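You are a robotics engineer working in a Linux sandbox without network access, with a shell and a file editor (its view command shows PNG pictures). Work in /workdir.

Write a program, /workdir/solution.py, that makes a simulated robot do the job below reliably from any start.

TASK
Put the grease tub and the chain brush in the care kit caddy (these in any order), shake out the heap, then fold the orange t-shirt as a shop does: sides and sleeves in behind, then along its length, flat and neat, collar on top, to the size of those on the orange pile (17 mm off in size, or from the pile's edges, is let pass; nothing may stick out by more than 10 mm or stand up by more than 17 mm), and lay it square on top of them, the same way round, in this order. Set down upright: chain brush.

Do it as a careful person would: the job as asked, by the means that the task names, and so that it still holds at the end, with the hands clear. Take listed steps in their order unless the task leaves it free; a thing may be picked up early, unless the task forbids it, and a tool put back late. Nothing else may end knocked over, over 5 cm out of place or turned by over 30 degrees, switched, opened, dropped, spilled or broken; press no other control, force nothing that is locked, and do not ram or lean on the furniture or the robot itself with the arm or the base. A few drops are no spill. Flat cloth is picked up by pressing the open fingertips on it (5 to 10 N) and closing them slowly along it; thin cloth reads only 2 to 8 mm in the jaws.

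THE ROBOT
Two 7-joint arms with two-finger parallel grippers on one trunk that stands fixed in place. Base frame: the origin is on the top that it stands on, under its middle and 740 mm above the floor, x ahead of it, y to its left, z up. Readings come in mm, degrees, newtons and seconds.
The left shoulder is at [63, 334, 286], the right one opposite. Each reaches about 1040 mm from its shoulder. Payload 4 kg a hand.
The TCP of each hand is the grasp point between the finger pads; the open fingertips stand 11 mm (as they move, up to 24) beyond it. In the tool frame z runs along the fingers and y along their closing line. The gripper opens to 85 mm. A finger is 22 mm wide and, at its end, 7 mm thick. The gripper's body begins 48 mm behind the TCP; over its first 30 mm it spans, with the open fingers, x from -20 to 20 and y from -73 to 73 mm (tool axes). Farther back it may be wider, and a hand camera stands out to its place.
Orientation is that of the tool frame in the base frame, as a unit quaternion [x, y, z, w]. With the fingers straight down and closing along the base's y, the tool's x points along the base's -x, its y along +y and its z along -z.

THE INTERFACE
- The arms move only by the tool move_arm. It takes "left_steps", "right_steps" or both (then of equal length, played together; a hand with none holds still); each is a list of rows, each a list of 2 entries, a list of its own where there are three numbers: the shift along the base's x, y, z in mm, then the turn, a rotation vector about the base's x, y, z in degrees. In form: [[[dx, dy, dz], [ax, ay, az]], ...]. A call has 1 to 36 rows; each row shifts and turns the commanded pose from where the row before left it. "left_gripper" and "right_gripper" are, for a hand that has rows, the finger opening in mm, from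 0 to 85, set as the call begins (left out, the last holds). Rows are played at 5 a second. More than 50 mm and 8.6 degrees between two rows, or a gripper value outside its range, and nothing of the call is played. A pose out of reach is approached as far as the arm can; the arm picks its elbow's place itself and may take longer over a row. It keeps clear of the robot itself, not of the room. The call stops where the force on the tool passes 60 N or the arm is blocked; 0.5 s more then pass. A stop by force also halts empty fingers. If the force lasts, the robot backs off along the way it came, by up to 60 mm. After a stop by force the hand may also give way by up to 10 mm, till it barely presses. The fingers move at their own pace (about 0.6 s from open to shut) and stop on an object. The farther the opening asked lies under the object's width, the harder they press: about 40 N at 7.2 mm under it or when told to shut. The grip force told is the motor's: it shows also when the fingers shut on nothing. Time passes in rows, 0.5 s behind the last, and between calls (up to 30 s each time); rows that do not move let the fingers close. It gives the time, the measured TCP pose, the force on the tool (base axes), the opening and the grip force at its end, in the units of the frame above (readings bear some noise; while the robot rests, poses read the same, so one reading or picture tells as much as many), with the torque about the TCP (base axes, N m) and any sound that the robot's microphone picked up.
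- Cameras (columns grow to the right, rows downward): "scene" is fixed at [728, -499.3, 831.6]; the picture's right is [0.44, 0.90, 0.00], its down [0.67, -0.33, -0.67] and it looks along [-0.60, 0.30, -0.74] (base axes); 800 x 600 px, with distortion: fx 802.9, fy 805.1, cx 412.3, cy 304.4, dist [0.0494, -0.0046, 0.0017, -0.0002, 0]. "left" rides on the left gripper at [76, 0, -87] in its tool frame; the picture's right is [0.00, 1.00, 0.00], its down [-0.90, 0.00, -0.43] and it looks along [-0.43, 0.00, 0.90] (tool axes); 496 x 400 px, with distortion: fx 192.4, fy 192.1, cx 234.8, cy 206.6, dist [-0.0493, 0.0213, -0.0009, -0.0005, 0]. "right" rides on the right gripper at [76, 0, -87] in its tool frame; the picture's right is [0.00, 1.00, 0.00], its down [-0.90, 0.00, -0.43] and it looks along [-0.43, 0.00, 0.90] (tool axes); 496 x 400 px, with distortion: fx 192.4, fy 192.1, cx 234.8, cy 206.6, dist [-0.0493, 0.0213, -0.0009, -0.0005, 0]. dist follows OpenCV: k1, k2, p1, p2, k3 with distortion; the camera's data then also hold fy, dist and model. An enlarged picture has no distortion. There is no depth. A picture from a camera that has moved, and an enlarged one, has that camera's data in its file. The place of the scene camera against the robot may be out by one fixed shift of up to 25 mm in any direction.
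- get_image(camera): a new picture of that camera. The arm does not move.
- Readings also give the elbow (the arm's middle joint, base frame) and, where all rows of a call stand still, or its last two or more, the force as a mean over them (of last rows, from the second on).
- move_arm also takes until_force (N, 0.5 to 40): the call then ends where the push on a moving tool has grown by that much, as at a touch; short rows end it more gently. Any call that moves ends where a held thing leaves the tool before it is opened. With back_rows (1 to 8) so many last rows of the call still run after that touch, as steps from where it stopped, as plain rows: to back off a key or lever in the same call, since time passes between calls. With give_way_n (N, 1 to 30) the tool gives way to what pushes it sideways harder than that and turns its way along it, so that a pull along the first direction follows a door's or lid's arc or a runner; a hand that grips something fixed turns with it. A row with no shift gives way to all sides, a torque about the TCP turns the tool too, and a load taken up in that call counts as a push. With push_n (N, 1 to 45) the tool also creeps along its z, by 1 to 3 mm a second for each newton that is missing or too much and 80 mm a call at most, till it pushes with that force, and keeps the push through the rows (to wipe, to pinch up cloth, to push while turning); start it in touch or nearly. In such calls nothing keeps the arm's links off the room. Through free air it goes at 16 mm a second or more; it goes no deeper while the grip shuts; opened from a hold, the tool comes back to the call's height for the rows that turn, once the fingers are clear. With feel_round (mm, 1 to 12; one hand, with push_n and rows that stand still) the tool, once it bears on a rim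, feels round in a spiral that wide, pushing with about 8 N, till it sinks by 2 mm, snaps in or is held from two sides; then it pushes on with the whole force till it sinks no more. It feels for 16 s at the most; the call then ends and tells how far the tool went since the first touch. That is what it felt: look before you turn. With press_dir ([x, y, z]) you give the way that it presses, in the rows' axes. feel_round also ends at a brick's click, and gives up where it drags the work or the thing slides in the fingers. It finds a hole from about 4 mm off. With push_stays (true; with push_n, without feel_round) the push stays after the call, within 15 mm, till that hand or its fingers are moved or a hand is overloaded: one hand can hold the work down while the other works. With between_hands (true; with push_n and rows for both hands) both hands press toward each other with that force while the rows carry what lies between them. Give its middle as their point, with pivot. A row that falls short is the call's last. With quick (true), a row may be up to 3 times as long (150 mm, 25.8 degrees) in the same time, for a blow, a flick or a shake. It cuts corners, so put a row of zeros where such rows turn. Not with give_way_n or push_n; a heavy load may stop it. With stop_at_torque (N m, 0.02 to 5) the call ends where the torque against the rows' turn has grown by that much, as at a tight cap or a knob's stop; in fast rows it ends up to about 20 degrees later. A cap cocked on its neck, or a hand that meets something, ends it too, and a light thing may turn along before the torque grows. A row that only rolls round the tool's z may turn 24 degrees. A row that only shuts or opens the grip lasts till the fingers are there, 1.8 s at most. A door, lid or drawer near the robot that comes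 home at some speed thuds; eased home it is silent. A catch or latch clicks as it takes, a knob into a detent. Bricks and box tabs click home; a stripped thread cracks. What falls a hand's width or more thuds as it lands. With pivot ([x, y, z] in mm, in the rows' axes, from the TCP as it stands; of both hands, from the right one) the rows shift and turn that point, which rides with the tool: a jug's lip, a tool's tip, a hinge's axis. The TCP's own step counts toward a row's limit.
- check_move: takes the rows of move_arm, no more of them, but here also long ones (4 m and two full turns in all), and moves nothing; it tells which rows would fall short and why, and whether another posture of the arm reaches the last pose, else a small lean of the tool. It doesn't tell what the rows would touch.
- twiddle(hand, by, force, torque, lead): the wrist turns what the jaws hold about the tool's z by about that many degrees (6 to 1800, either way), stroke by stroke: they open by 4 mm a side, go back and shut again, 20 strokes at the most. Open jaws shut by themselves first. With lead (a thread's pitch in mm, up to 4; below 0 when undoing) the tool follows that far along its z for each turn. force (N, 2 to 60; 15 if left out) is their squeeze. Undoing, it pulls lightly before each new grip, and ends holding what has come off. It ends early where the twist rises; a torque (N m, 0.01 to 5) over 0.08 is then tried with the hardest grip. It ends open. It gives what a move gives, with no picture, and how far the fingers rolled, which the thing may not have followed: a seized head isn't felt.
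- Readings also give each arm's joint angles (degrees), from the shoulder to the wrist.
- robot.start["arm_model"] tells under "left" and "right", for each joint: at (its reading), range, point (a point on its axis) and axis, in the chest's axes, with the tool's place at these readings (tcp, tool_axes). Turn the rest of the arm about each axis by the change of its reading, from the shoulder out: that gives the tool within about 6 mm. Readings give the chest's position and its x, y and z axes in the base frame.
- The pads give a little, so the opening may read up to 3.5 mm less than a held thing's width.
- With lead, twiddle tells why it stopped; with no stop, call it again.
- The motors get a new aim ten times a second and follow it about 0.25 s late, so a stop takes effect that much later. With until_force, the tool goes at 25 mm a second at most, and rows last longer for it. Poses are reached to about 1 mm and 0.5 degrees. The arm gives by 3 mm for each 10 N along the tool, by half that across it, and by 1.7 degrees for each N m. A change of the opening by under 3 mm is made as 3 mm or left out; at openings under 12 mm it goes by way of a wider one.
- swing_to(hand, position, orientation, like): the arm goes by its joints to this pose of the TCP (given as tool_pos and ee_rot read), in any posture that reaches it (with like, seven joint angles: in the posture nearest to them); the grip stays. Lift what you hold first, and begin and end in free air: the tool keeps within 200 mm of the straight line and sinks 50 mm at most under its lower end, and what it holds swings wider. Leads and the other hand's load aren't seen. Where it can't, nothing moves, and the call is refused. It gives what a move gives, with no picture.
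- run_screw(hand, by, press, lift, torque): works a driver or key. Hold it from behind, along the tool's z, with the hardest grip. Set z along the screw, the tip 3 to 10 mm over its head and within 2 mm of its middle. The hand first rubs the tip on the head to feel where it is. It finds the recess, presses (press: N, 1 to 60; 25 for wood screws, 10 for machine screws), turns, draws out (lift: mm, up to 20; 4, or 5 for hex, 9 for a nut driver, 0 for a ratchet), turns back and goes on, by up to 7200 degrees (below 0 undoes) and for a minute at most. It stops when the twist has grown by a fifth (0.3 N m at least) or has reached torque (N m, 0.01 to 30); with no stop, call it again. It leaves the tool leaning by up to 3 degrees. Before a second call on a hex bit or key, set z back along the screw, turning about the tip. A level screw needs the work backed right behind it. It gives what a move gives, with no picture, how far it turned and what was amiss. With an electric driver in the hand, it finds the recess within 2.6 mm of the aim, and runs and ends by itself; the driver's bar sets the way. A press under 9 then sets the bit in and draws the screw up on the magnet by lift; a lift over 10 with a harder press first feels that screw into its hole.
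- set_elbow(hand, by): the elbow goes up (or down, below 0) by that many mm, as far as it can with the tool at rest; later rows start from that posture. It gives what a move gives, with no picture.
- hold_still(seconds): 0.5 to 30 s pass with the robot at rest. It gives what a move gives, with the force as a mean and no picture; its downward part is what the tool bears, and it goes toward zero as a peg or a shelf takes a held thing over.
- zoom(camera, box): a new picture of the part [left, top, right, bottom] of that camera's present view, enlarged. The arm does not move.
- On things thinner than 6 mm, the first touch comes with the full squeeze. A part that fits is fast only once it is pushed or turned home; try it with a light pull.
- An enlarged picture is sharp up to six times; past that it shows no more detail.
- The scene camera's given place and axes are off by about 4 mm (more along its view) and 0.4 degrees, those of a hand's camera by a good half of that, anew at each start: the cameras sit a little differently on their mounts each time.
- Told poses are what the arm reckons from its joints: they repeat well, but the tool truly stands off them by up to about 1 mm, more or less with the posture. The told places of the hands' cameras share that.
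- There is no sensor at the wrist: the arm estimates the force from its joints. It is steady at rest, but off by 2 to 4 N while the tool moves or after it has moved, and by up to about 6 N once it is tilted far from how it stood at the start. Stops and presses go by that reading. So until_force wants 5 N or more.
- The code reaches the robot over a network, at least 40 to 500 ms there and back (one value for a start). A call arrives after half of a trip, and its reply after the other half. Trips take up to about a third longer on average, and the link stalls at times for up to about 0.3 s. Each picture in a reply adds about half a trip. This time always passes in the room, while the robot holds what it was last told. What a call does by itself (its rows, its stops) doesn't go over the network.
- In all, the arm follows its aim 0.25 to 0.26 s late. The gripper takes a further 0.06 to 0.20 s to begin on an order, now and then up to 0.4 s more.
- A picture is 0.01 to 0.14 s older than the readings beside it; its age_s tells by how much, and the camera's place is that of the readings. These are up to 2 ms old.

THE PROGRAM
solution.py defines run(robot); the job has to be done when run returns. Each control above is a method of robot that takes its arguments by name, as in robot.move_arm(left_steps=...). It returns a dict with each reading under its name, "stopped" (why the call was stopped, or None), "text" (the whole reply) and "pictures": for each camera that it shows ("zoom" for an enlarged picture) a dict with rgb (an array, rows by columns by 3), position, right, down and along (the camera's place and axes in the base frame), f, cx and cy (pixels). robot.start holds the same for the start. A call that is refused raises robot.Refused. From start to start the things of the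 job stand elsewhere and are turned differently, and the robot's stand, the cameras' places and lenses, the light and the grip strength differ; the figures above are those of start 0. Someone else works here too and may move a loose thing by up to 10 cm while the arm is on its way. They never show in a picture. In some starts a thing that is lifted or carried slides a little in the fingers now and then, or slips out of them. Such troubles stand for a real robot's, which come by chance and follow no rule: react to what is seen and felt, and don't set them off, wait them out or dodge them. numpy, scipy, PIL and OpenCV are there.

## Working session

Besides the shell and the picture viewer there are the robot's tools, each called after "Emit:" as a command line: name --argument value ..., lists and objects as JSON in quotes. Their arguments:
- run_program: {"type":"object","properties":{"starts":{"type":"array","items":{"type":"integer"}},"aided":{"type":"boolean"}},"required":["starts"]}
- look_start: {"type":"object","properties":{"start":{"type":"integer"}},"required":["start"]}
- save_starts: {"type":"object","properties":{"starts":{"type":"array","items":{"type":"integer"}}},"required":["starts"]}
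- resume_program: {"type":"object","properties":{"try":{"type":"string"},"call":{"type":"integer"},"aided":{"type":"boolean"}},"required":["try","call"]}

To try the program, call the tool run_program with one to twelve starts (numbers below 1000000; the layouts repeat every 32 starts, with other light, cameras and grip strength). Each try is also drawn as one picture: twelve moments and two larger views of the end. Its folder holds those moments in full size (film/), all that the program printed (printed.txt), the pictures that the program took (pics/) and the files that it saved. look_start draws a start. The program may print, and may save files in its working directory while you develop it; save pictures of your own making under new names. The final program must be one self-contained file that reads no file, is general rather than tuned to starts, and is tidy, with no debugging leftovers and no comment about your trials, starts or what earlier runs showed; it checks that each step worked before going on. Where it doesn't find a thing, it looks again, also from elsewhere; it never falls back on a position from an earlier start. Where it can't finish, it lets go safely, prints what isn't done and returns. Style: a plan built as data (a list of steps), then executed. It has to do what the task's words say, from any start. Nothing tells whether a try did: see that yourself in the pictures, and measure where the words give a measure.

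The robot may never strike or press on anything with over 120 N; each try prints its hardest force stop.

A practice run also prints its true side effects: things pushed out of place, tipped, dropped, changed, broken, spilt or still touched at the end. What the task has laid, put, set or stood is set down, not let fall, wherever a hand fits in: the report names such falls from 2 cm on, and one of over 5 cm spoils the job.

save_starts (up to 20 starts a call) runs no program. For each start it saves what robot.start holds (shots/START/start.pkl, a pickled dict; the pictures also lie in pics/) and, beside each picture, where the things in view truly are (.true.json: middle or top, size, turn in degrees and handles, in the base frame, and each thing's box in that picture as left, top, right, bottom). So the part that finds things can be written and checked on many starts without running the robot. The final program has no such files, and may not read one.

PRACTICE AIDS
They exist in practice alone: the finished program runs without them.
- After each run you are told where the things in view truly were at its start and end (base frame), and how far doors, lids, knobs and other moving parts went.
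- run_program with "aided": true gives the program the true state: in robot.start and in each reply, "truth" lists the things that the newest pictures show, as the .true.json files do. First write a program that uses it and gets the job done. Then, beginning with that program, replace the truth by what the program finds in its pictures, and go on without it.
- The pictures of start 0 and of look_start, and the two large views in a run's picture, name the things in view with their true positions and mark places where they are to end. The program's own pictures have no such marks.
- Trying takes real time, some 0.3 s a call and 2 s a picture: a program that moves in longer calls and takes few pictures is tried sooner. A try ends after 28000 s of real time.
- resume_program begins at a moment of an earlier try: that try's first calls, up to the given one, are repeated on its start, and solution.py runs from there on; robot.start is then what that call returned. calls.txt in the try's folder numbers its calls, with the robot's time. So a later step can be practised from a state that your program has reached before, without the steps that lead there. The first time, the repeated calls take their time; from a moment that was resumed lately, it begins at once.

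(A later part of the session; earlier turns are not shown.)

```bash
cd /workdir && cat src/c_vision.py src/d_handling.py src/e_shirt.py src/f_kit.py
```

```text
# ---------------------------------------------------------------------------------------------
# Pictures
# ---------------------------------------------------------------------------------------------
class View:
    """A picture with its camera, in the bench frame."""

    def __init__(self, picture):
        self.rgb = np.ascontiguousarray(picture["rgb"])
        self.eye = BENCH.T @ picture["position"]
        self.axes = np.array([picture["right"], picture["down"], picture["along"]]) @ BENCH
        self.matrix = np.array([[picture["f"], 0, picture["cx"]],
                                [0, picture.get("fy", picture["f"]), picture["cy"]], [0, 0, 1.0]])
        self.dist = np.zeros(5) if picture.get("dist") is None else np.array(picture["dist"], float)

    def project(self, points):
        local = (np.asarray(points, float) - self.eye) @ self.axes.T
        depth = np.maximum(local[..., 2], 1e-3)
        x, y = np.clip(local[..., 0] / depth, -3, 3), np.clip(local[..., 1] / depth, -3, 3)
        k1, k2, p1, p2, k3 = self.dist
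        r2 = x * x + y * y
        gain = 1 + np.minimum(r2, 3) * (k1 + np.minimum(r2, 3) * (k2 + np.minimum(r2, 3) * k3))
        x, y = (x * gain + 2 * p1 * x * y + p2 * (r2 + 2 * x * x),
                y * gain + p1 * (r2 + 2 * y * y) + 2 * p2 * x * y)
        return np.stack([x, y], -1) * np.diag(self.matrix)[:2] + self.matrix[:2, 2]

    def rays(self, pixels):
        flat = cv2.undistortPoints(np.asarray(pixels, float).reshape(-1, 1, 2), self.matrix, self.dist)[:, 0]
        return np.column_stack([flat, np.ones(len(flat))]) @ self.axes

    def on_level(self, pixels, z):
        rays = self.rays(pixels)
        return (self.eye + rays * ((z - self.eye[2]) / np.minimum(rays[:, 2:], -1e-3)))[:, :2]

    def box_round(self, points, border=6):
        pixels = self.project(points)
        size = self.rgb.shape[1::-1]
        return [*np.clip(pixels.min(0) - border, 0, size), *np.clip(pixels.max(0) + border, 0, size)]

    def plan(self, low, high, z, scale=1.0):
        return Plan(self, low, high, z, scale)


class Plan:
    """A picture laid onto the level z, seen from above: columns along u, rows along v."""

    def __init__(self, view, low, high, z, scale):
        self.low, self.scale, self.eye, self.z = np.array(low, float), scale, view.eye, z
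        u, v = np.meshgrid(np.arange(low[0], high[0], scale), np.arange(low[1], high[1], scale))
        pixels = view.project(np.stack([u, v, np.full_like(u, z)], -1)).astype(np.float32)
        self.grid = np.stack([u, v], -1)
        self.rgb = cv2.remap(view.rgb, pixels[..., 0], pixels[..., 1], cv2.INTER_LINEAR)
        self.seen = np.all((pixels > 1) & (pixels < np.array(view.rgb.shape[1::-1]) - 2), -1)

    def place(self, pixels):
        return self.low + np.asarray(pixels, float) * self.scale

    def sample(self, image, points, order=1):
        index = (np.asarray(points) - self.low) / self.scale
        return ndimage.map_coordinates(image, [index[..., 1], index[..., 0]], order=order, mode="nearest")


def disc(radius):
    size = 2 * int(round(radius)) + 1
    return cv2.getStructuringElement(cv2.MORPH_ELLIPSE, (size, size))


def opened(mask, radius):
    return cv2.morphologyEx(mask.astype(np.uint8), cv2.MORPH_OPEN, disc(radius)) > 0


def closed(mask, radius):
    return cv2.morphologyEx(mask.astype(np.uint8), cv2.MORPH_CLOSE, disc(radius)) > 0


def closed_grey(image, radius):
    return cv2.morphologyEx(image, cv2.MORPH_CLOSE, disc(radius))


def grown(mask, radius):
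    return cv2.dilate(mask.astype(np.uint8), disc(radius)) > 0


def blobs(mask, least):
    """The connected parts of a mask with at least so many pixels, the largest first."""
    count, labels, stats, _ = cv2.connectedComponentsWithStats(mask.astype(np.uint8))
    order = 1 + np.argsort(-stats[1:, cv2.CC_STAT_AREA])
    return [labels == k for k in order if stats[k, cv2.CC_STAT_AREA] >= least]


def warm_hue(rgb):
    """Hue from red (0) to yellow (1), saturation and redness of each pixel."""
    r, g, b = cv2.split(cv2.GaussianBlur(rgb, (0, 0), 0.8).astype(np.float32))
    return (g - b) / np.maximum(r - b, 1), (r - b) / np.maximum(r, 1), r


def orange(rgb):
    hue, saturation, red = warm_hue(rgb)
    return (hue < 0.46) & (hue > 0.05) & (saturation > 0.5) & (red > 38)


def cloth_mask(plan):
    """The largest orange patch of a plan, its print included."""
    parts = blobs(opened(orange(plan.rgb) & plan.seen, 1), 400 / plan.scale ** 2)
    if not parts:
        raise Trouble("the shirt is not in view")
    return ndimage.binary_fill_holes(closed(parts[0], 3 / plan.scale))


def cloth_tip(plan, mask, direction, sharp=0.0):
    """The corner that reaches farthest in a direction, and the way it points.
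    sharp favours pointed corners over round folds."""
    mask = opened(mask, 1.5 / plan.scale)
    points = plan.grid[mask]
    score = points @ unit(direction)
    if sharp:
        score += sharp * plan.scale * ndimage.distance_transform_edt(~opened(mask, 22 / plan.scale))[mask]
    tip = points[score > score.max() - 2].mean(0)
    for _ in range(2):
        near = points[norm(points - tip) < 28]
        outward = unit(tip - near.mean(0))
        reach = near @ outward
        tip = near[reach > reach.max() - 1].mean(0)
    return tip, outward


def lowest_hanging(view, xy, top):
    """The height of the lower end of the cloth that hangs from the place xy."""
    rows, columns = np.nonzero(opened(orange(view.rgb), 1))
    if len(rows) < 50:
        raise Trouble("no shirt hangs from the hand")
    rays = view.rays(np.column_stack([columns, rows]))
    reach = (rays[:, :2] @ (xy - view.eye[:2])) / np.sum(rays[:, :2] ** 2, 1)
    points = view.eye + rays * reach[:, None]
    near = (reach > 0) & (norm(points[:, :2] - xy) < 110) & (points[:, 2] < top)
    if near.sum() < 50:
        raise Trouble("no shirt hangs from the hand")
    return np.sort(points[near, 2])[5]


def relief(views, points, levels, window=7):
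    """The height at each of a grid of places: the level at which the views agree best."""
    def grain(view, z):
        pixels = view.project(np.dstack([points, np.full(points.shape[:2], z)])).astype(np.float32)
        grey = np.log(cv2.remap(view.rgb, pixels[..., 0], pixels[..., 1], cv2.INTER_LINEAR).sum(2) + 30.0)
        detail = ndimage.gaussian_filter(grey, 0.8) - ndimage.gaussian_filter(grey, 3.5)
        return detail / np.sqrt(ndimage.gaussian_filter(detail ** 2, window / 2) + 1e-6)

    scores = []
    for z in levels:
        first, *others = [grain(view, z) for view in views]
        scores.append(ndimage.gaussian_filter(first * sum(others), window))
    scores = ndimage.gaussian_filter1d(scores, 1, axis=0)
    return ndimage.median_filter(np.asarray(levels)[np.argmax(scores, 0)], 7)


# ---------------------------------------------------------------------------------------------
# Looking at cloth and taking hold of it
# ---------------------------------------------------------------------------------------------
CAMERA_OUT, CAMERA_UP = 76.0, 111.0


def nearest_yaw(hand, xy, direction, near, turns=(0, 180)):
    """The yaw along a line that lies nearest to another one and within the wrist's range."""
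    outward = heading(np.asarray(xy[:2]) - FOOT[hand])
    return min((in_range(hand, xy, direction + turn) for turn in turns),
               key=lambda yaw: abs(yaw - near) + 1000 * (abs(yaw - outward) > 155))


def viewpoint(centre, height, yaw):
    """The stop at which a hand's camera stands over a place."""
    return [*(np.asarray(centre, float) + (0.08 * height - CAMERA_OUT) * toward(yaw)), height - CAMERA_UP, yaw]


def close_view(arms, camera, low, high, z):
    """An enlarged picture of a part of the bench."""
    corners = [[u, v, z] for u in (low[0], high[0]) for v in (low[1], high[1])]
    return arms.look(camera, arms.look(camera).box_round(corners))


def close_look(arms, camera, low, high, z=2.0):
    return close_view(arms, camera, low, high, z).plan(low, high, z)


def reach_down(arms, spots, opening, level=0.0):
    """Sets open fingertips on the cloth. A spot is [u, v, yaw]."""
    paths = arms.plan({hand: [[u, v, level + 55, yaw], [u, v, level, yaw]] for hand, (u, v, yaw) in spots.items()},
                      opening, cant=0)
    for hand, path in paths.items():
        last = moved(path[-1], up=11 * abs(np.sin(np.radians(path[-1][4:] @ toward(path[-1][3])))) - 0.5)
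        paths[hand] = [*path[:-2], moved(last, up=50), moved(last, up=12), last]
    arms.go(paths, grip=opening, step=[STEP] * (len(paths[hand]) - 1) + [7])


def pinch(arms, spots, opening=40, level=0.0):
    """Pinches the cloth and tells whether each hand has it."""
    reach_down(arms, spots, opening, level)
    arms.grip(list(spots), 0)
    return all(holds_cloth(arms, hand) for hand in spots)


def take_edges(arms, spots, inward, opening=32, level=0.0):
    """Pinches the cloth's edge; a hand that has missed it tries again, farther in."""
    for depth in (0, 6, 13):
        missing = {hand: (*(spot[:2] + depth * inward[hand]), spot[2]) for hand, spot in spots.items()}
        if depth:
            missing = {hand: spot for hand, spot in missing.items() if not holds_cloth(arms, hand)}
        if pinch(arms, missing, opening, level):
            return
    raise Trouble("the cloth's edge could not be pinched")


def holds_cloth(arms, hand):
    return 0.6 < arms.gap(hand) < 20


def check_hold(arms, hands):
    if not all(holds_cloth(arms, hand) for hand in hands):
        raise Trouble("the cloth has slipped from the fingers")


def shake(arms, across, times=2):
    """Both hands flick the hanging cloth to and fro."""
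    swings = [(-50, 0), (50, -50)] * times + [(0, 0), (0, 0)]
    arms.go({hand: [moved(arms.aim[hand], out * across, up) for out, up in swings] for hand in HANDS}, step=149, quick=True)


def pair(centre, angle, width, z, yaws):
    """Stops for both hands, side by side: angle is the direction from the left one to the right one."""
    return {hand: [*(np.asarray(centre) + side * width / 2 * toward(angle)), z, yaw]
            for hand, side, yaw in zip(HANDS, (-1, 1), yaws)}


def in_turn(*pairs):
    return {hand: [stops[hand] for stops in pairs] for hand in HANDS}


# ---------------------------------------------------------------------------------------------
# The shirt's own frame: x across it, y from the hem to the collar, the origin at the collar's top
# ---------------------------------------------------------------------------------------------
HALF_BODY, BODY_LENGTH, NECK_HALF = 157.0, 440.0, 55.0


class Frame:
    """A place and a direction on the bench."""

    def __init__(self, origin, angle):
        self.origin, self.angle = np.array(origin, float), angle
        self.along = toward(angle)
        self.across = left_of(self.along)

    def place(self, x, y):
        return self.origin + np.multiply.outer(x, self.across) + np.multiply.outer(y, self.along)

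    def own(self, points):
        return (np.asarray(points) - self.origin) @ np.column_stack([self.across, self.along])


def depth_map(plan, mask):
    """How far each place lies inside a patch (mm), below zero outside it."""
    inside, outside = ndimage.distance_transform_edt(mask), ndimage.distance_transform_edt(~mask)
    return ndimage.gaussian_filter(np.where(mask, inside - 0.5, 0.5 - outside), 1) * plan.scale


def fit_outline(plan, mask, outline, guess):
    """The frame in which the points of an outline lie best on the patch's edge, and how far off each is."""
    depth = depth_map(plan, mask)

    def misfit(p):
        return plan.sample(depth, Frame(p[:2], p[2]).place(*outline.T))

    p = [*guess.origin, guess.angle]
    for scale in (15, 4):
        p = least_squares(misfit, p, loss="cauchy", f_scale=scale, x_scale=[1, 1, 0.3], diff_step=1e-3).x
    return Frame(p[:2], p[2]), misfit(p)


def both_sides(*lines):
    half = np.vstack([np.linspace(a, b, int(norm(np.subtract(b, a)) / 10) + 2) for a, b in lines])
    return np.vstack([half, half * [-1, 1]])


SPREAD = both_sides([(HALF_BODY, -395), (HALF_BODY, -215)], [(NECK_HALF + 15, -13), (130, -38)], [(0, -6), (30, -4)])
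FOLDED = both_sides([(89, -190), (89, -35)], [(0, -217), (65, -216)], [(66, -13), (82, -22)], [(0, -13), (25, -11)])


# ---------------------------------------------------------------------------------------------
# Finding the care kit
# ---------------------------------------------------------------------------------------------
CADDY_SIZE, CADDY_RIM, TRAY_OFFSET, TRAY_HALF, TRAY_FLOOR = (180.0, 268.0), 22.0, -44.0, 85.0, 4.0
BENCH_EDGE = -250.0


def balanced(plan):
    """The plan's colours as shares of the bench top's grey."""
    rgb = cv2.GaussianBlur(plan.rgb, (0, 0), 0.8).astype(np.float32) + 1
    plain = rgb[plan.seen & (rgb.min(2) > 0.7 * rgb.max(2)) & (rgb[..., 1] < 1.09 * rgb.mean(2))]
    level = plain.sum(1)
    low, high = np.percentile(level, [70, 92])
    return rgb / np.median(plain[(level >= low) & (level <= high)], 0)


def seen_at(plan, image, offset):
    """What each place of a plan finds in an image, so far away from itself."""
    shift = np.column_stack([np.eye(2), -np.asarray(offset) / plan.scale])
    return cv2.warpAffine(image, shift, image.shape[::-1], borderMode=cv2.BORDER_REPLICATE)


def summit(plan, score):
    peak = plan.grid.reshape(-1, 2)[np.argmax(score)]
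    return plan.grid[(score >= 0.9 * score.max()) & (norm(plan.grid - peak) < 8)].mean(0)


def boxes(plan, mask, least):
    """Middle, direction of the long side, width and length of each patch."""
    for part in blobs(mask & plan.seen & (plan.grid[..., 1] > BENCH_EDGE), least):
        centre, (a, b), angle = cv2.minAreaRect(plan.grid[part].astype(np.float32))
        yield Frame(centre, (angle + 90 * (b > a)) % 180), min(a, b), max(a, b), part


def best_box(plan, mask, size, tolerance):
    found = [(np.hypot(width - size[0], length - size[1]), frame)
             for frame, width, length, _ in boxes(plan, mask, 0.4 * size[0] * size[1])]
    misfit, frame = min(found, key=lambda item: item[0], default=(np.inf, None))
    return frame if misfit < tolerance else None


def find_caddy(view, low, high):
    """The caddy: a box of its size that is darker than the bench on all four sides."""
    plan = view.plan(low, high, CADDY_RIM, 2)
    grey = np.log(cv2.GaussianBlur(plan.rgb, (0, 0), 0.7).max(2) + 10.0).astype(np.float32)
    best, found = 0.08, None
    for angle in range(60, 121, 3):
        sides = []
        for turn, reach, length in ((0, *CADDY_SIZE[::-1]), (90, *CADDY_SIZE), (180, *CADDY_SIZE[::-1]), (270, *CADDY_SIZE)):
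            out = toward(angle + turn)
            step = np.clip(seen_at(plan, grey, 6 * out) - seen_at(plan, grey, -4 * out), -0.2, 0.5)
            sides.append(np.mean([seen_at(plan, step, reach / 2 * out + share * length * left_of(out))
                                  for share in np.linspace(-0.45, 0.45, 10)], 0))
        score = (np.min(sides, 0) + np.mean(sides, 0)) / 2 * (np.min(sides, 0) > 0.04)
        if score.max() > best:
            best, found = score.max(), Frame(summit(plan, score), angle)
    log("caddy", round(best, 2)) #DEV
    return found


def find_brush(view, low, high, z=35.0):
    """The brush's wooden back."""
    plan = view.plan(low, high, z)
    colour = balanced(plan)
    r, g, b = cv2.split(colour)
    hue = (g - b) / np.maximum(r - b, 0.01)
    wood = opened((r - b > 0.22 * r) & (r > 0.35) & (hue > 0.3) & (hue < 0.74), 3)
    for part in blobs(wood, 500):
        wood[part] = r[part] > 0.82 * np.percentile(r[part], 70)
    return best_box(plan, opened(wood, 2), (20, 60), 16)


def find_tub(view, low, high, z=38.0):
    """The tub's lid: a round white patch that is brighter than all round it."""
    plan = view.plan(low, high, z)
    colour = balanced(plan)
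    white = cv2.GaussianBlur(closed_grey(colour.min(2), 3), (0, 0), 0.8)
    steps = [np.clip(seen_at(plan, white, 17 * toward(angle)) - seen_at(plan, white, 23.5 * toward(angle)), -0.1, 0.25)
             for angle in range(0, 360, 15)]
    roundness = (np.mean(steps, 0) + np.percentile(steps, 25, axis=0)) / 2
    lettered = cv2.blur(np.clip(colour[..., 0] - colour[..., 1:].max(2), 0, 0.15), (21, 21)) > 0.004
    score = roundness * (1 + lettered) * (cv2.erode(white, disc(14)) > 0.8) * plan.seen * (plan.grid[..., 1] > BENCH_EDGE)
    DEV["tub"] = (score.max(), score[norm(plan.grid - summit(plan, score)) > 25].max()) #DEV
    return Frame(summit(plan, score), 90) if score.max() > 0.15 else None


def find_bottles(view, low, high):
    """Middles and heights of the green and blue bottles and their caps."""
    plan = view.plan(low, high, 20)
    r, g, b = cv2.split(balanced(plan))
    strong = np.maximum(g, b)
    vivid = opened((strong - r > 0.5 * strong) & (strong - r > 0.17) | (strong - r > 0.24), 2)
    for _, width, length, part in boxes(plan, closed(vivid, 3), 80):
        if length < 90:
            tall = width > 25
            seen = view.project([*plan.grid[part].mean(0), plan.z])
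            yield view.on_level(seen, 58 if tall else 18)[0], 98 if tall else 20


# ---------------------------------------------------------------------------------------------
# Putting things in the caddy
# ---------------------------------------------------------------------------------------------
KIT_AREA = ((220.0, BENCH_EDGE), (780.0, 200.0))
TUB = {"name": "grease tub", "find": find_tub, "size": (40, 40, 38), "turns": range(0, 360, 15), "spot": (-30, 35)}
BRUSH = {"name": "chain brush", "find": find_brush, "size": (20, 60, 36), "turns": (0, 180), "spot": (25, -30)}


def bottle_rods(centre, height):
    if height < 50:
        return [upright_rod(centre, height, 9)]
    return [upright_rod(centre, 0.7 * height, 17), upright_rod(centre, height, 6)]


def caddy_rods(caddy):
    corners = caddy.place(np.array([-1, 1, 1, -1, -1]) * (CADDY_SIZE[0] / 2 - 4), np.array([-1, -1, 1, 1, -1]) * (CADDY_SIZE[1] / 2 - 4))
    return [[*a, CADDY_RIM - 5, *b, CADDY_RIM - 5, 5] for a, b in zip(corners, corners[1:])]


def thing_rods(thing, frame):
    width, length, height = thing["size"]
    ends = frame.place(0, np.array([-1, 1]) * (length - width + 1) / 2)
    return [[*ends[0], z, *ends[1], z, width / 2 + 2] for z in (width / 2, height - width / 3)]


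def look_over_kit(job):
    """Finds the caddy, the bottles and the things that belong in the caddy."""
    arms = job.arms
    for centre, height, yaw in (((490, -40), 470, 90), ((540, -60), 430, 60), ((450, -20), 500, 110)):
        arms.travel({"right": [moved(arms.aim["right"][:4], up=max(150 - arms.aim["right"][2], 0)), viewpoint(centre, height, yaw)]})
        arms.untwist("right")
        view = close_view(arms, "right", *KIT_AREA, CADDY_RIM)
        caddy = find_caddy(view, *KIT_AREA)
        bottles = list(find_bottles(view, *KIT_AREA))
        places = {thing["name"]: thing["find"](view, *KIT_AREA) for thing in (TUB, BRUSH)}
        if caddy and all(places.values()):
            job.caddy, job.bottles, job.places = caddy, bottles, places
            return
    raise Trouble("the caddy, the tub or the brush is not in view")


def kit_rods(job, but=None):
    rods = caddy_rods(job.caddy) + [rod for bottle in job.bottles for rod in bottle_rods(*bottle)]
    return np.array(rods + [rod for thing in (TUB, BRUSH) if thing is not but for rod in thing_rods(thing, job.places[thing["name"]])])


def in_tray(job, frame):
    return np.all(np.abs(job.caddy.own(frame.origin) - [0, TRAY_OFFSET]) < TRAY_HALF - 15)


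def backed_off(q, by):
    """The pose drawn back along the fingers."""
    back = np.array(q, float)
    back[..., :3] -= by * tool_axes(q)[..., 2]
    return back


def choose_grasp(arms, thing, frame, opening):
    """The clearest way to take a standing thing by its sides."""
    yaws = [in_range("right", frame.origin, frame.angle + turn) for turn in thing["turns"]]
    poses = np.vstack([with_leans([*frame.origin, z, yaw]) for yaw in yaws for z in (12, 18, 24)])
    sideways = np.abs(np.sum(poses[:, 4:] * left_of(toward(poses[:, 3])).T, 1))
    cost = sum(arms.strain("right", backed_off(poses, by), opening, 0, arms.other_arm("right")) for by in (0, 30)) / 2
    cost += 3 * sideways + 0.8 * poses[:, 2] + 0.04 * np.abs(poses[:, 3] - arms.aim["right"][3])
    return poses[np.argmin(cost)]


def hover_over(job, thing, opening):
    """Brings the open hand over a thing, until a last look shows it still in place. Gives the grasp."""
    arms, frame = job.arms, job.places[thing["name"]]
    for _ in range(4):
        grasp = choose_grasp(arms, thing, frame, opening)
        hover = backed_off(grasp, 80)
        above = backed_off(grasp, 170)
        arms.travel({"right": [[*arms.aim["right"][:3], above[3]], moved(above[:4], up=60)]}, grip=opening)
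        arms.go({"right": above})
        arms.untwist("right")
        arms.go({"right": hover})
        area = frame.origin - 130, frame.origin + 130
        seen = thing["find"](arms.look("right"), *area)
        log("hover", thing["name"], grasp.round(), seen and (seen.origin - frame.origin).round(1)) #DEV
        if seen is None:
            raise Trouble("the %s is no longer where it was seen" % thing["name"])
        shift, turn = seen.origin - frame.origin, wrap(2 * (seen.angle - frame.angle)) / 2
        if norm(shift) < 9 and abs(turn) < 10:
            return moved(grasp, shift)
        frame = seen
    raise Trouble("the %s does not stay in place" % thing["name"])


def carrying_height(job, thing, start, end):
    """How high a thing has to be lifted to pass over all that stands on its way."""
    way = np.linspace(start, end, 30)
    tops = [rod[5] + rod[6] for rod in kit_rods(job, thing)
            if norm(way[:, None] - np.linspace(rod[:2], rod[3:5], 20)).min() < rod[6] + thing["size"][1] / 2 + 4]
    return max(tops + [CADDY_RIM]) + 12


def stow(job, thing):
    """Stands a thing in the caddy's tray, and looks whether it is there."""
    arms, width = job.arms, thing["size"][0]
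    if in_tray(job, job.places[thing["name"]]):
        return
    arms.things = kit_rods(job, thing)
    opening = width + 20
    grasp = hover_over(job, thing, opening)
    if arms.go({"right": [backed_off(grasp, 45), grasp]}, step=5, until_force=7):
        raise Trouble("the fingers met something on their way to the %s" % thing["name"])
    arms.grip(["right"], width - 7, rows=3)
    if abs(arms.gap("right") - width) > 5:
        raise Trouble("the %s is not in the jaws" % thing["name"])
    spot = job.caddy.place(thing["spot"][0], thing["spot"][1] + TRAY_OFFSET)
    lifted = moved(grasp, up=carrying_height(job, thing, grasp[:2], spot))
    over = moved(lifted, spot - grasp[:2])
    arms.go({"right": [lifted, lifted, over, over]}, step=35)
    arms.go({"right": moved(grasp, spot - grasp[:2], TRAY_FLOOR - 4)}, step=5, until_force=7)
    arms.grip(["right"], opening)
    arms.go({"right": backed_off(arms.aim["right"], 110)})
    look_over_kit(job)
    if not in_tray(job, job.places[thing["name"]]):
        raise Trouble("the %s is not in the caddy" % thing["name"])
```

```bash
cd /workdir && cat src/g_spread.py src/h_fold.py src/i_pile.py src/y_plan.py src/z_dev.py
```

```text
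# ---------------------------------------------------------------------------------------------
# From the heap to the flat shirt
# ---------------------------------------------------------------------------------------------
CLOTH_AREA = ((-90.0, -130.0), (520.0, WALL))
LAY_ANGLE, HEM_SPAN = -17.0, 292.0


def make_room(job):
    """Takes the left hand out of the right one's way."""
    job.arms.travel({"left": [[200, 300, 356, -90], [-50, 180, 306, -60]]}, grip=40)
    job.arms.untwist("left")


def free_length(job):
    """How far along the wall the bench is clear of the care kit."""
    return min([centre[0] for centre, height in job.bottles if height > 50] + [job.caddy.origin[0] - CADDY_SIZE[0] / 2 - 20])


def find_heap(job):
    """A close look at the heap, from above."""
    arms = job.arms
    arms.things = kit_rods(job)
    arms.travel({"right": [330, 100, 376, 90]}, grip=40)
    arms.untwist("right")
    plan = arms.look("right").plan(*CLOTH_AREA, 20, 2)
    centre = plan.grid[cloth_mask(plan)].mean(0)
    arms.travel({"right": viewpoint(centre + [-20, 30], 360, 100)})
    plan = close_look(arms, "right", centre - 180, centre + 180)
    return plan, cloth_mask(plan)


def open_heap(job):
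    """Lifts the heap by a sleeve and by a fold, and draws it out so that the other sleeve lies free."""
    arms = job.arms
    plan, mask = find_heap(job)
    centre = plan.grid[mask].mean(0)
    tip, tip_out = cloth_tip(plan, mask, toward(113), 3)
    fold, fold_out = cloth_tip(plan, mask, toward(heading(tip - centre) + 80))
    dev_draw("heap", plan, mask, [tip, fold]) #DEV
    tip, fold = tip - 11 * tip_out, fold - 15 * fold_out
    left_yaw = nearest_yaw("left", fold, heading(fold_out), 0)
    right_yaw = nearest_yaw("right", tip, heading(tip_out), 90)
    arms.travel({"right": [centre[0] + 130, 250, 250, 100], "left": [*fold, 150, left_yaw]})
    take_edges(arms, {"left": (*fold, left_yaw)}, {"left": -fold_out}, 40)
    aside = fold + 10 * fold_out
    arms.travel({"left": [*aside, 12, left_yaw], "right": [*tip, 100, right_yaw]})
    take_edges(arms, {"right": (*tip, right_yaw)}, {"right": -tip_out}, 34)
    arms.travel({"left": [[*aside, 76, left_yaw], [max(centre[0] - 150, 20), 250, 236, 0], [60, 260, 476, 0], [60, 120, 476, 0]],
                 "right": [[*(tip + [10, -10]), 86, right_yaw], [centre[0] + 110, 290, 236, 45], [390, 260, 476, 0], [390, 120, 476, 0]]})
    arms.travel({"left": [[60, 150, 416, 0], [60, 380, 176, 0], [70, 385, 21, 0]],
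                 "right": [[390, 150, 416, 0], [390, 380, 176, 0], [380, 380, 116, 0]]}, step=40)
    check_hold(arms, HANDS)
    arms.grip(["left"], 40)


def shake_by_sleeves(job):
    """Takes the other sleeve as well, shakes the shirt and lays it down with its hem to the wall."""
    arms = job.arms
    arms.travel({"left": [moved(arms.aim["left"][:4], (-5, -10), 105), viewpoint((140, 150), 330, -60)]})
    plan = close_look(arms, "left", (0, 20), (330, 330))
    mask = cloth_mask(plan)
    tip, out = cloth_tip(plan, mask, (-0.2, -1), 1)
    dev_draw("apex", plan, mask, [tip, tip - 15 * out]) #DEV
    spot = tip - 14 * out
    yaw = nearest_yaw("left", spot, heading(out), 60)
    arms.travel({"left": [*spot, 150, yaw]})
    take_edges(arms, {"left": (*spot, yaw)}, {"left": -out}, 40)
    arms.travel({"left": [[*spot, 146, yaw], [-30, 290, 406, 0]], "right": [[400, 350, 226, 0], [440, 290, 406, 0]]})
    shake(arms, toward(90))
    way = [(355, 376), (350, 345), (290, 300), (180, 186)]
    arms.travel({"left": [[-30, v, z, 0] for v, z in way] + [[-10, 195, 15, 0]],
                 "right": [[440, v, z, 0] for v, z in way] + [[min(free_length(job), 410), 205, 15, 0]]}, step=40)
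    check_hold(arms, HANDS)
    arms.grip(HANDS, 40)


def shake_by_hem(job):
    """Takes the hem's corners and shakes the shirt out."""
    arms = job.arms
    arms.travel({"left": [moved(arms.aim["left"][:4], up=120), viewpoint((200, 320), 380, -90)],
                 "right": [moved(arms.aim["right"][:4], up=140), [440, 150, 200, 100]]})
    plan = close_look(arms, "left", (-30, 200), (450, WALL))
    mask = cloth_mask(plan)
    corners = {hand: cloth_tip(plan, mask, (0.6 * side, 1), 1)[0] for hand, side in zip(HANDS, (-1, 1))}
    dev_draw("hem", plan, mask, list(corners.values())) #DEV
    log("hem span", norm(corners["right"] - corners["left"])) #DEV
    along = unit(corners["right"] - corners["left"])
    spots = {hand: (*(corners[hand] + side * 12 * along - left_of(along)), heading(along) + turn)
             for hand, side, turn in (("left", 1, 0), ("right", -1, 180))}
    arms.travel({hand: [u, v, 130, yaw] for hand, (u, v, yaw) in spots.items()})
    arms.untwist("right")
    take_edges(arms, spots, {hand: -left_of(along) for hand in HANDS})
    middle, yaws = min(190, free_length(job) - 215), (0, 180)
    arms.travel(in_turn(pair((middle, 340), 0, HEM_SPAN - 7, 150, yaws), pair((middle, 300), 0, HEM_SPAN, 480, yaws)))
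    shake(arms, toward(90))
    check_hold(arms, HANDS)


def lay_face_down(job):
    """Lays the hanging shirt along the bench, collar first."""
    arms = job.arms
    line = Frame((np.interp(free_length(job), [353, 403, 503], [-42, -15, 60]), 243), LAY_ANGLE)

    def hands(centre, z, turn=LAY_ANGLE - 90):
        return pair(centre, turn, HEM_SPAN, z, (turn, turn + 180))

    arms.travel(in_turn(hands((200, 230), 480, -20), hands((200, 230), 480, -40), hands((200, 220), 480, -60),
                        hands((215, 210), 480, -80), hands((250, 190), 480, -95), hands(line.place(0, 350), 470)))
    arms.travel(in_turn(hands(line.place(0, 410), 450), hands(line.place(0, 410), 425)), step=15)
    arms.travel(in_turn(*[hands(line.place(x, y), z) for x, y, z in ((0, 300, 360), (15, 140, 225), (10, 30, 80), (0, -12, 6))]), step=45)
    check_hold(arms, HANDS)
    arms.grip(HANDS, 40)
    job.shirt = Frame(line.place(0, BODY_LENGTH - 25), LAY_ANGLE)
    locate_shirt(job)


def locate_shirt(job):
    plan, mask = survey(job)
    job.shirt, misfit = fit_outline(plan, mask, SPREAD, job.shirt)
    log("frame", job.shirt.origin.round(), round(job.shirt.angle, 1), "misfit", np.percentile(np.abs(misfit), [50, 80, 95]).round(1)) #DEV


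def survey(job, y=-220, height=520, z=6.0):
    """Takes both hands away from the shirt and looks at it from above."""
    arms = job.arms
    arms.travel({"left": [moved(arms.aim["left"][:4], up=100), viewpoint(job.shirt.place(0, y) - [0, 25], height, -90)],
                 "right": [moved(arms.aim["right"][:4], up=130), [450, -40, 260, 20]]})
    for hand in HANDS:
        arms.untwist(hand, 25)
    plan = close_look(arms, "left", np.add(CLOTH_AREA[0], [-60, 0]), CLOTH_AREA[1], z)
    job.sight = plan, cloth_mask(plan)
    return job.sight


# ---------------------------------------------------------------------------------------------
# Folding
# ---------------------------------------------------------------------------------------------
ARCH = np.array([[0.12, 0.45], [0.3, 0.85], [0.5, 1.0], [0.7, 0.8], [0.88, 0.3], [1.0, 0.0]])
SIDE_FOLD = 95.0


def cloth_points(job):
    """The places that the shirt covers, in its own frame."""
    plan, mask = job.sight
    return job.shirt.own(plan.grid[opened(mask, 3)])


def find_cuff(job, side):
    """Where to pinch a sleeve: its distance from the middle line, and its y."""
    own = cloth_points(job) * [side, 1]
    upper = own[own[:, 1] > -175]
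    reach = upper @ [1, 0.15]
    return upper[reach > reach.max() - 3].mean(0) - [7, 4]


def tucked_in(job, side):
    """How far the outline falls short at a shoulder or under an arm."""
    plan, mask = job.sight
    places = job.shirt.place(side * np.array([130, 150, HALF_BODY, HALF_BODY]), np.array([-38, -50, -215, -240]))
    return max(-plan.sample(depth_map(plan, mask), places).min(), 0)


def stretch_sleeves(job):
    """Draws the sleeves apart until the chest lies flat."""
    arms, shirt, sides = job.arms, job.shirt, {"left": 1, "right": -1}
    cuffs = {hand: find_cuff(job, side) for hand, side in sides.items()}
    slack = {hand: 20 + 2 * tucked_in(job, side) for hand, side in sides.items()}
    log("cuffs", np.round(list(cuffs.values())).tolist(), "slack", np.round(list(slack.values()))) #DEV
    spots = {hand: (*shirt.place(sides[hand] * x, y), shirt.angle) for hand, (x, y) in cuffs.items()}
    arms.travel({hand: [u, v, 130, yaw] for hand, (u, v, yaw) in spots.items()})
    take_edges(arms, spots, {hand: -side * shirt.across for hand, side in sides.items()})
    arms.go({hand: moved(arms.aim[hand], up=18) for hand in HANDS})
    ends = {hand: [[*shirt.place(sides[hand] * min(x + slack[hand], 240), y), 18, shirt.angle]] for hand, (x, y) in cuffs.items()}
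    taut = arms.go(arms.plan(ends, spacing=20), step=4, until_force=6)
    log("taut", taut, [shirt.own(arms.aim[hand][:2]).round().tolist() for hand in HANDS]) #DEV
    arms.go({hand: moved(arms.aim[hand], -2 * taut * side * shirt.across, -10) for hand, side in sides.items()})
    arms.grip(HANDS, 30)
    locate_shirt(job)


def turn_over(arms, targets, heights):
    """Carries the pinched cloth over in an arch, to a stop for each hand."""
    stops = {}
    for hand, target in targets.items():
        start = arms.aim[hand][:4]
        stops[hand] = [moved(start + (target - start) * share, up=heights[hand] * rise) for share, rise in ARCH]
    arms.travel(stops, step=30)
    check_hold(arms, targets)


def stroke_out(arms, direction, length, level):
    """Lets go, and strokes down the edge that stood between the fingers."""
    arms.grip(HANDS, 24)
    ends = {hand: moved(grazing(arms.aim[hand], 24), length * direction, level[hand]) for hand in HANDS}
    arms.go({hand: [moved(end, -0.8 * length * direction), end] for hand, end in ends.items()}, step=12)


def fold_side(job, side):
    """Folds one side with its sleeve in over the back."""
    arms, shirt = job.arms, job.shirt
    own = cloth_points(job) * [side, 1]
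    hem = np.percentile(own[(own[:, 0] > 120) & (own[:, 0] < 145), 1], 0.3)
    edge = own[abs(own[:, 1] - hem - 22) < 10, 0].max()
    grips = {"left": (edge - 6, hem + 18), "right": find_cuff(job, side)}
    log("grips", side, np.round(list(grips.values())).tolist()) #DEV
    spots = {hand: (*shirt.place(side * x, y), shirt.angle) for hand, (x, y) in grips.items()}
    arms.travel({hand: [u, v, 130, yaw] for hand, (u, v, yaw) in spots.items()})
    take_edges(arms, spots, {hand: -side * shirt.across for hand in HANDS})
    grips["left"] = (HALF_BODY + 1, hem + 18)
    turn_over(arms, {hand: np.array([*shirt.place(side * (2 * SIDE_FOLD - x), y), level, shirt.angle])
                     for (hand, (x, y)), level in zip(grips.items(), (9, 12))},
              {"left": 45, "right": 0.7 * (grips["right"][0] - SIDE_FOLD)})
    stroke_out(arms, -side * shirt.across, 22, {"left": 7, "right": 11})
    survey(job)


def fold_length(job):
    """Folds the hem up to the shoulders."""
    arms, shirt = job.arms, job.shirt
    own = cloth_points(job)
    sides = np.percentile(own[own[:, 1] < -380, 0], [99.5, 0.5])
    grips = {hand: (x, own[abs(own[:, 0] - x) < 10, 1].min() + 9) for hand, x in zip(HANDS, sides + [-22, 22])}
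    log("grips", np.round(list(grips.values())).tolist(), sides.round()) #DEV
    yaws = {"left": shirt.angle + 90, "right": shirt.angle + 270}
    spots = {hand: (*shirt.place(x, y), yaws[hand]) for hand, (x, y) in grips.items()}
    arms.travel({"left": [[60, 330, 250, -20], [*spots["left"][:2], 100, yaws["left"]]],
                 "right": [[250, 80, 250, 130], [*spots["right"][:2], 100, yaws["right"]]]})
    take_edges(arms, spots, {hand: shirt.along for hand in HANDS}, 44)
    middle = np.percentile(own[abs(own[:, 1] + 100) < 50, 0], [0.5, 99.5]).mean()
    turn_over(arms, {hand: np.array([*shirt.place(x - sides.mean() + middle, -82), 18, yaws[hand]])
                     for hand, (x, y) in grips.items()}, {hand: 135 for hand in HANDS})
    stroke_out(arms, shirt.along, 40, {hand: 15 for hand in HANDS})
    arms.travel({"left": [moved(arms.aim["left"][:4], up=90), [*shirt.place(100, -200), 250, 0]],
                 "right": [moved(arms.aim["right"][:4], up=130), [380, 0, 260, 120]]})


# ---------------------------------------------------------------------------------------------
# Onto the pile
# ---------------------------------------------------------------------------------------------
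PILE_AREA = ((-560.0, BENCH_EDGE), (-60.0, 220.0))
PILE_TOP = 62.0
FOLDED_SUM = 406.0
DRAWN_OUT = ((-0.085, 1.04), (0.09, 0.87), (0.37, 0.64), (0.645, 0.385), (0.855, 0.17))


def pass_post(arms, direction, yaw):
    """Swings the left arm between its own foot and the post, to the given side of them."""
    arms.swing("left", np.array([*(FOOT["left"] + 235 * toward(direction)), 385, direction + yaw, 0, 0]))


def go_round(arms, first, last, yaw):
    arms.travel({"left": [*(FOOT["left"] + 235 * toward(first)), 385, first + yaw]})
    pass_post(arms, last, yaw)


def find_pile(job):
    arms = job.arms
    go_round(arms, -20, -100, -20)
    arms.travel({"left": viewpoint((-270, -30), 480, -120)})
    plan = arms.look("left").plan(*PILE_AREA, PILE_TOP - 10, 2)
    centre = plan.grid[cloth_mask(plan)].mean(0)
    arms.travel({"left": viewpoint(centre, 420, -120)})
    plan = close_look(arms, "left", centre - 190, centre + 190, PILE_TOP - 10)
    mask = cloth_mask(plan)
    centre = plan.grid[mask].mean(0)
    fits = [fit_outline(plan, mask, FOLDED, Frame(centre + 113 * toward(angle), angle)) for angle in (60, 90, 120)]
    job.pile, misfit = min(fits, key=lambda fit: np.abs(fit[1]).mean())
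    log("pile", job.pile.origin.round(), round(job.pile.angle, 1), np.abs(misfit).mean().round(1)) #DEV
    go_round(arms, -100, -20, -20)


def hanging(frame, width, z):
    """Stops for both hands as they hold the folded shirt by its shoulders; the frame points the way its collar will."""
    return pair(frame.origin, frame.angle - 90, width, z, (frame.angle - 270, frame.angle + 90))


def take_shoulders(job):
    """Pinches all layers of the folded shirt at both its shoulders, and lifts it."""
    arms, shirt = job.arms, job.shirt
    survey(job, -120, 400, 12)
    own = cloth_points(job)
    sides = np.percentile(own[abs(own[:, 1] + 90) < 25, 0], [0.5, 99.5])
    places = sides + [20, -20]
    edge = np.mean([own[abs(own[:, 0] - x) < 8, 1].max() for x in places])
    fold = np.mean([own[abs(own[:, 0] - x) < 15, 1].min() for x in places / 2])
    inner = max(FOLDED_SUM + 2 * fold - 24, edge - 82)
    opening, width = edge + 2 - inner, places[1] - places[0]
    line = Frame(shirt.place(places.mean(), inner + opening / 2), shirt.angle + 180)
    log("shoulders", sides.round(), edge.round(), "opening", opening.round(), "fold", fold.round(), "inner", inner.round()) #DEV
    arms.travel({"left": [*line.place(130, 60), 240, line.angle - 270]}, grip=opening)
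    arms.travel({"right": [[400, 120, 260, 130], [*line.place(-110, -20), 220, line.angle + 30]]}, grip=opening)
    arms.steer(in_turn(hanging(line, width + 30, 130), hanging(line, width, 40)), cant=0)
    arms.go({hand: grazing(arms.aim[hand], opening) for hand in HANDS}, step=10)
    for gap in (*np.linspace(opening, 15, 5)[1:], 0):
        by = (opening - 15) / 8 - 0.5 if gap else 3
        arms.go({hand: grazing(moved(arms.aim[hand], by * line.along), max(gap, 10)) for hand in HANDS}, grip=gap)
    line = Frame(shirt.place(places.mean(), inner + 9), line.angle)
    way = ((15, 55), (50, 120), (105, 175), (155, 240))
    arms.steer(in_turn(*[hanging(Frame(line.place(0, y), line.angle), width, z) for y, z in way]), step=25)
    check_hold(arms, HANDS)
    middle = (arms.aim["left"] + arms.aim["right"]) / 2
    view = arms.look("scene", arms.look("scene").box_round([[middle[0] + a, middle[1] + b, z] for a in (-130, 130) for b in (-130, 130) for z in (0, 260)]))
    log("hangs", (240 - lowest_hanging(view, middle[:2], 200)).round(), "reach", (inner - fold + 5).round()) #DEV
    job.held = width, inner - fold + 5, -fold - 17


def lay_on_pile(job):
    """Carries the hanging shirt round the post and draws it onto the pile, its fold first."""
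    arms, pile, (width, reach, length) = job.arms, job.pile, job.held
    fold = -107 - length / 2

    def over_pile(*way):
        return in_turn(*[hanging(Frame(pile.place(0, y), pile.angle), width, PILE_TOP + z) for y, z in way])

    clear = reach + 45
    way = [Frame((10, 160), 125), Frame((-120, 90), 110), Frame((pile.origin[0] - 10, 40), (pile.angle + 100) / 2)]
    arms.steer(in_turn(*[hanging(frame, width, PILE_TOP + clear + z) for frame, z in zip(way, (-10, 0, 0))]), step=35)
    arms.steer(over_pile((-130, clear), (fold - 8, clear - 6)), step=30)
    check_hold(arms, HANDS)
    arms.steer(over_pile(*[(fold + y * reach, z * reach) for y, z in DRAWN_OUT], (fold + reach, 10)), step=20)
    check_hold(arms, HANDS)
    shots(arms) #DEV
    arms.grip(HANDS, 30)
    try:
        arms.steer(over_pile((fold + reach + 8, 12), (-8, 12)), step=12, spacing=25, graze=True)
    except Trouble as trouble:
        log("stroke short", trouble) #DEV
    arms.steer({hand: [moved(arms.aim[hand][:4], up=55)] for hand in HANDS}, step=25)
    arms.steer(in_turn(hanging(Frame(pile.place(0, -60), pile.angle), width + 50, 240)), step=25, spacing=70)
    arms.steer({"right": [[-50, 110, 260, 170], [200, 150, 300, 120]]}, spacing=70)


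def pile_relief(job):
    """Places on the pile, in its own frame, with the height of the top shirt at each."""
    arms, centre, yaw = job.arms, job.pile.place(0, -112), -120
    views = []
    for side in (0, -1, 1):
        arms.travel({"left": viewpoint(centre + side * 70 * left_of(toward(yaw)), 410, yaw)}, grip=60)
        arms.untwist("left")
        views.append(close_view(arms, "left", centre - 150, centre + 150, 80))
    log("PILE", DEV["n"] - 4) #DEV
    own = np.stack(np.meshgrid(np.arange(-100, 100.0), np.arange(-235, 10.0)), -1)
    return own, relief(views, job.pile.place(own[..., 0], own[..., 1]), PILE_TOP + np.arange(-4, 62, 1.5)) - PILE_TOP


def pat_down(job):
    """Presses the places that stand up."""
    arms, pile = job.arms, job.pile
    own, height = pile_relief(job)
    height = ndimage.gaussian_filter(height, 4) * np.all(np.abs(own - [0, -115]) < [78, 98], -1)
    for _ in range(7):
        if height.max() < 31:
            break
        hump = own.reshape(-1, 2)[np.argmax(height)]
        log("pat", hump, height.max().round()) #DEV
        height[norm(own - hump) < 36] = 0
        spot = pile.place(*hump)
        arms.travel({"left": [*spot, PILE_TOP + 70, nearest_yaw("left", spot, pile.angle, -130)]}, grip=22)
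        arms.go({"left": [moved(arms.aim["left"], up=-61)] * 2 + [arms.aim["left"]]}, step=21)
    pile_relief(job)


# ---------------------------------------------------------------------------------------------
# The plan
# ---------------------------------------------------------------------------------------------
PLAN = [
    ("make room", make_room, ()),
    ("find the care kit", look_over_kit, ()),
    ("put the grease tub in the caddy", stow, (TUB,)),
    ("put the chain brush in the caddy", stow, (BRUSH,)),
    ("open the heap", open_heap, ()),
    ("shake the shirt by its sleeves", shake_by_sleeves, ()),
    ("shake the shirt by its hem", shake_by_hem, ()),
    ("lay the shirt face down", lay_face_down, ()),
    ("stretch the sleeves", stretch_sleeves, ()),
    ("fold the first side in", fold_side, (-1,)),
    ("fold the second side in", fold_side, (1,)),
    ("fold the shirt along its length", fold_length, ()),
    ("find the pile", find_pile, ()),
    ("lift the folded shirt", take_shoulders, ()),
    ("lay the shirt on the pile", lay_on_pile, ()),
    ("pat the shirt flat", pat_down, ()),
]


class Job:
    """What is known about the bench."""

    def __init__(self, robot):
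        self.arms = Arms(robot)
        self.caddy, self.bottles, self.places = None, [], {}
        self.shirt, self.sight, self.pile = None, None, None
        self.hem, self.held = None, None


def run(robot):
    job = Job(robot)
    for name, action, arguments in PLAN:
        for attempt in range(3):
            log("==", name, "call", DEV.get("calls", 0), "pic", DEV["n"]) #DEV
            dev_save(job, name) #DEV
            try:
                action(job, *arguments)
                break
            except Trouble as trouble:
                print("TROUBLE", name, trouble)
                log("TROUBLE", trouble) #DEV
                if action is not stow:
                    return
                job.arms.grip(["right"], arguments[0]["size"][0] + 20)
                job.arms.go({"right": backed_off(job.arms.aim["right"], 80)})
                look_over_kit(job)


import pickle, time, builtins
def log(*a):
    with open("log.txt", "a") as f: builtins.print(*a, file=f)
DEV = {"n": 0, "t": time.time(), "truth": None}
def dev_shirt(reply):
    for t in reply.get("truth") or []:
        if t["name"] == "orange t-shirt":
            DEV["truth"] = t
            return t
def dev_corners():
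    t = DEV["truth"]
    return np.array([BENCH.T @ c for c in t["own_corners"] + [t["neck"]]])
def trace_move(arms, chains, first, reply, before, options):
    for line in reply["text"].split("\n"):
        if not line.startswith(("left_", "right_", "time_s", "chest", "left joints", "right joints", "stopped in row 1 (", "stops so")):
            log("   >", line[:200])
    n = len(next(iter(chains.values()))[first:first + 37])
    full = {h: chains[h][first:first + 37] if h in chains else np.tile(arms.aim[h], (n, 1)) for h in HANDS}
    sw = {h: np.linspace(arms.chain[h].swivel(before[h]), arms.chain[h].swivel(arms.joints(h)), n) for h in HANDS}
    DEV["calls"] = DEV.get("calls", 0) + 1
    for h in chains:
        c = full[h]
        cl = clearances(h, c, arms.gap(h), sw[h], arms.things, arm_balls(other(h), full[other(h)], arms.gap(other(h)), sw[other(h)])[0])
        tight = {k: (int(v.min()), int(v.argmin())) for k, v in cl.items() if v.min() < 10}
        q = arms.measured(h)
        log("#%d %s %2d r%3.0f t%.1f" % (DEV["calls"], h[0], len(c) - 1, time.time() - DEV["t"], reply["time_s"]), np.round(q).astype(int).tolist(),
              "e%.1f" % norm(q[:3] - arms.aim[h][:3]), "F", np.round(arms.force(h)).astype(int).tolist(), "gap", arms.gap(h),
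              options or "", "sw%d" % sw[h][-1], "q", " ".join("%d" % j for j in arms.joints(h)), ("TIGHT %s" % tight) if tight else "")
    DEV["t"] = time.time()
def trace_picture(arms, camera, box, reply):
    DEV["n"] += 1
    DEV["calls"] = DEV.get("calls", 0) + 1
    t = dev_shirt(reply)
    log("#%d pic" % DEV["calls"], DEV["n"], camera, "zoom" if box is not None else "", *([np.round(dev_corners()).astype(int).tolist(), "open", t["lies_open"], "top", t["top_z"]] if t else []))
    p = dict(reply["pictures"][camera if box is None else "zoom"])
    p["rgb"] = cv2.imencode(".png", p["rgb"])[1]
    pickle.dump({"pic": p, "truth": reply.get("truth"), "aim": arms.aim, "camera": camera}, open("p%03d.pkl" % DEV["n"], "wb"))
    DEV["t"] = time.time()
def dev_draw(name, plan, mask=None, points=(), lines=()):
    im = np.ascontiguousarray(plan.rgb[:, :, ::-1])
    if mask is not None:
        cv2.drawContours(im, cv2.findContours(mask.astype(np.uint8), cv2.RETR_LIST, cv2.CHAIN_APPROX_NONE)[0], -1, (255, 255, 0), 1)
    px = lambda p: np.round((np.asarray(p)[..., :2] - plan.low) / plan.scale).astype(np.int32)
    for l in lines:
        cv2.polylines(im, [px(l)], True, (255, 0, 0), 1)
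    for p in points:
        cv2.circle(im, tuple(px(p).tolist()), 4, (0, 255, 0), -1)
    cv2.imwrite("d%03d_%s.jpg" % (DEV["n"], name), im[::-1])

def dev_thing(robot, name, key="centre"):
    for t in robot.start.get("truth") or []:
        if t["name"] == name and key in t:
            return BENCH.T @ t[key]
def dev_variant(robot, n):
    return int(abs(robot.start["left_tool_pos"][0] + robot.start["right_tool_pos"][1]) * 10) % n

def dev_save(job, name):
    fr = lambda f: None if f is None else (f.origin.round(1).tolist(), round(float(f.angle), 2))
    state = {"name": name, "call": DEV.get("calls", 0), "time": job.arms.reading["time_s"], "caddy": fr(job.caddy), "bottles": [(c.round().tolist(), h) for c, h in job.bottles],
             "places": {k: fr(f) for k, f in job.places.items()}, "shirt": fr(job.shirt), "pile": fr(job.pile), "hem": job.hem, "held": job.held and [float(x) for x in job.held],
             "aim": {h: q.round(2).tolist() for h, q in job.arms.aim.items()}}
    with open("states.txt", "a") as f: builtins.print(repr(state), file=f)
def dev_job(robot, run='', name=''):
    dev_resume(robot)
    job = Job(robot)
    st = min([s for s in DEV_STATES if run in s['run'] and name in s['name']], key=lambda s: sum(norm(np.array(s["aim"][h][:3]) - job.arms.aim[h][:3]) for h in HANDS) + abs(s.get("time", robot.start["time_s"]) - robot.start["time_s"]) * 100)
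    fr = lambda f: None if f is None else Frame(*f)
    job.caddy, job.shirt, job.pile = fr(st["caddy"]), fr(st["shirt"]), fr(st["pile"])
    job.hem, job.held = st.get("hem"), st.get("held")
    job.bottles = [(np.array(c), h) for c, h in st["bottles"]]
    job.places = {k: fr(f) for k, f in st["places"].items()}
    job.arms.things = kit_rods(job)
    DEV["calls"] = st["call"]; DEV["start"] = st["run"]
    log("resumed", st["run"], st["name"], st["call"], robot.start["time_s"])
    return job
def dev_resume(robot, arms=None):
    if "arm_model" not in robot.start:
        robot.start["arm_model"] = DEV_MODEL
DEV_MODEL = {'left': {'at': [46.39, 37.13, 1.99, 43.58, -1.21, 99.3, 134.96], 'range': [[-175.0, 175.0], [-126.0, 126.0], [-175.0, 175.0], [2.0, 145.0], [-175.0, 175.0], [-117.0, 117.0], [-175.0, 175.0]], 'point': [[60.0, 330.0, -128.3], [63.9, 333.7, 0.0], [156.1, 246.2, 167.8], [239.2, 149.7, 335.4], [380.1, -0.3, 369.0], [453.9, -74.3, 386.1], [453.8, -74.5, 218.6]], 'axis': [[0.0, 0.0, -1.0], [0.7241, 0.6897, 0.0], [0.4163, -0.4371, 0.7973], [0.7046, 0.7093, 0.0209], [0.6977, -0.6978, 0.1618], [0.7071, 0.7071, 0.0001], [0.0001, 0.0, -1.0]], 'slides': [False, False, False, False, False, False, False], 'tcp': [453.8, -74.5, 76.6], 'tool_axes': [[-1.0, -0.0006, -0.0001], [-0.0006, 1.0, 0.0], [0.0001, 0.0, -1.0]]}, 'right': {'at': [-13.77, 17.53, 31.51, 77.56, -9.08, 87.4, -135.48], 'range': [[-175.0, 175.0], [-126.0, 126.0], [-175.0, 175.0], [2.0, 145.0], [-175.0, 175.0], [-117.0, 117.0], [-175.0, 175.0]], 'point': [[60.0, -330.0, -128.3], [58.7, -335.2, 0.0], [118.7, -356.5, 200.6], [184.7, -367.0, 400.3], [337.6, -508.4, 389.8], [413.2, -582.5, 385.0], [413.3, -582.3, 217.6]], 'axis': [[0.0, 0.0, 1.0], [0.238, 0.9713, 0.0], [-0.2925, 0.0717, -0.9536], [0.6869, 0.7095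, -0.1574], [-0.7126, 0.7001, 0.0453], [0.7008, 0.7134, 0.0003], [-0.0002, -0.0002, 1.0]], 'slides': [False, False, False, False, False, False, False], 'tcp': [413.4, -582.3, 75.5], 'tool_axes': [[-1.0, -0.0005, -0.0002], [-0.0005, 1.0, 0.0002], [0.0002, 0.0002, -1.0]]}}


def shots(arms, down=200, half=130):
    q = (arms.aim["left"] + arms.aim["right"]) / 2
    arms.look("scene", arms.look("scene").box_round([[q[0] + a, q[1] + b, z] for a in (-half, half) for b in (-half, half) for z in (max(q[2] - down, 0), q[2] + 20)]))
```

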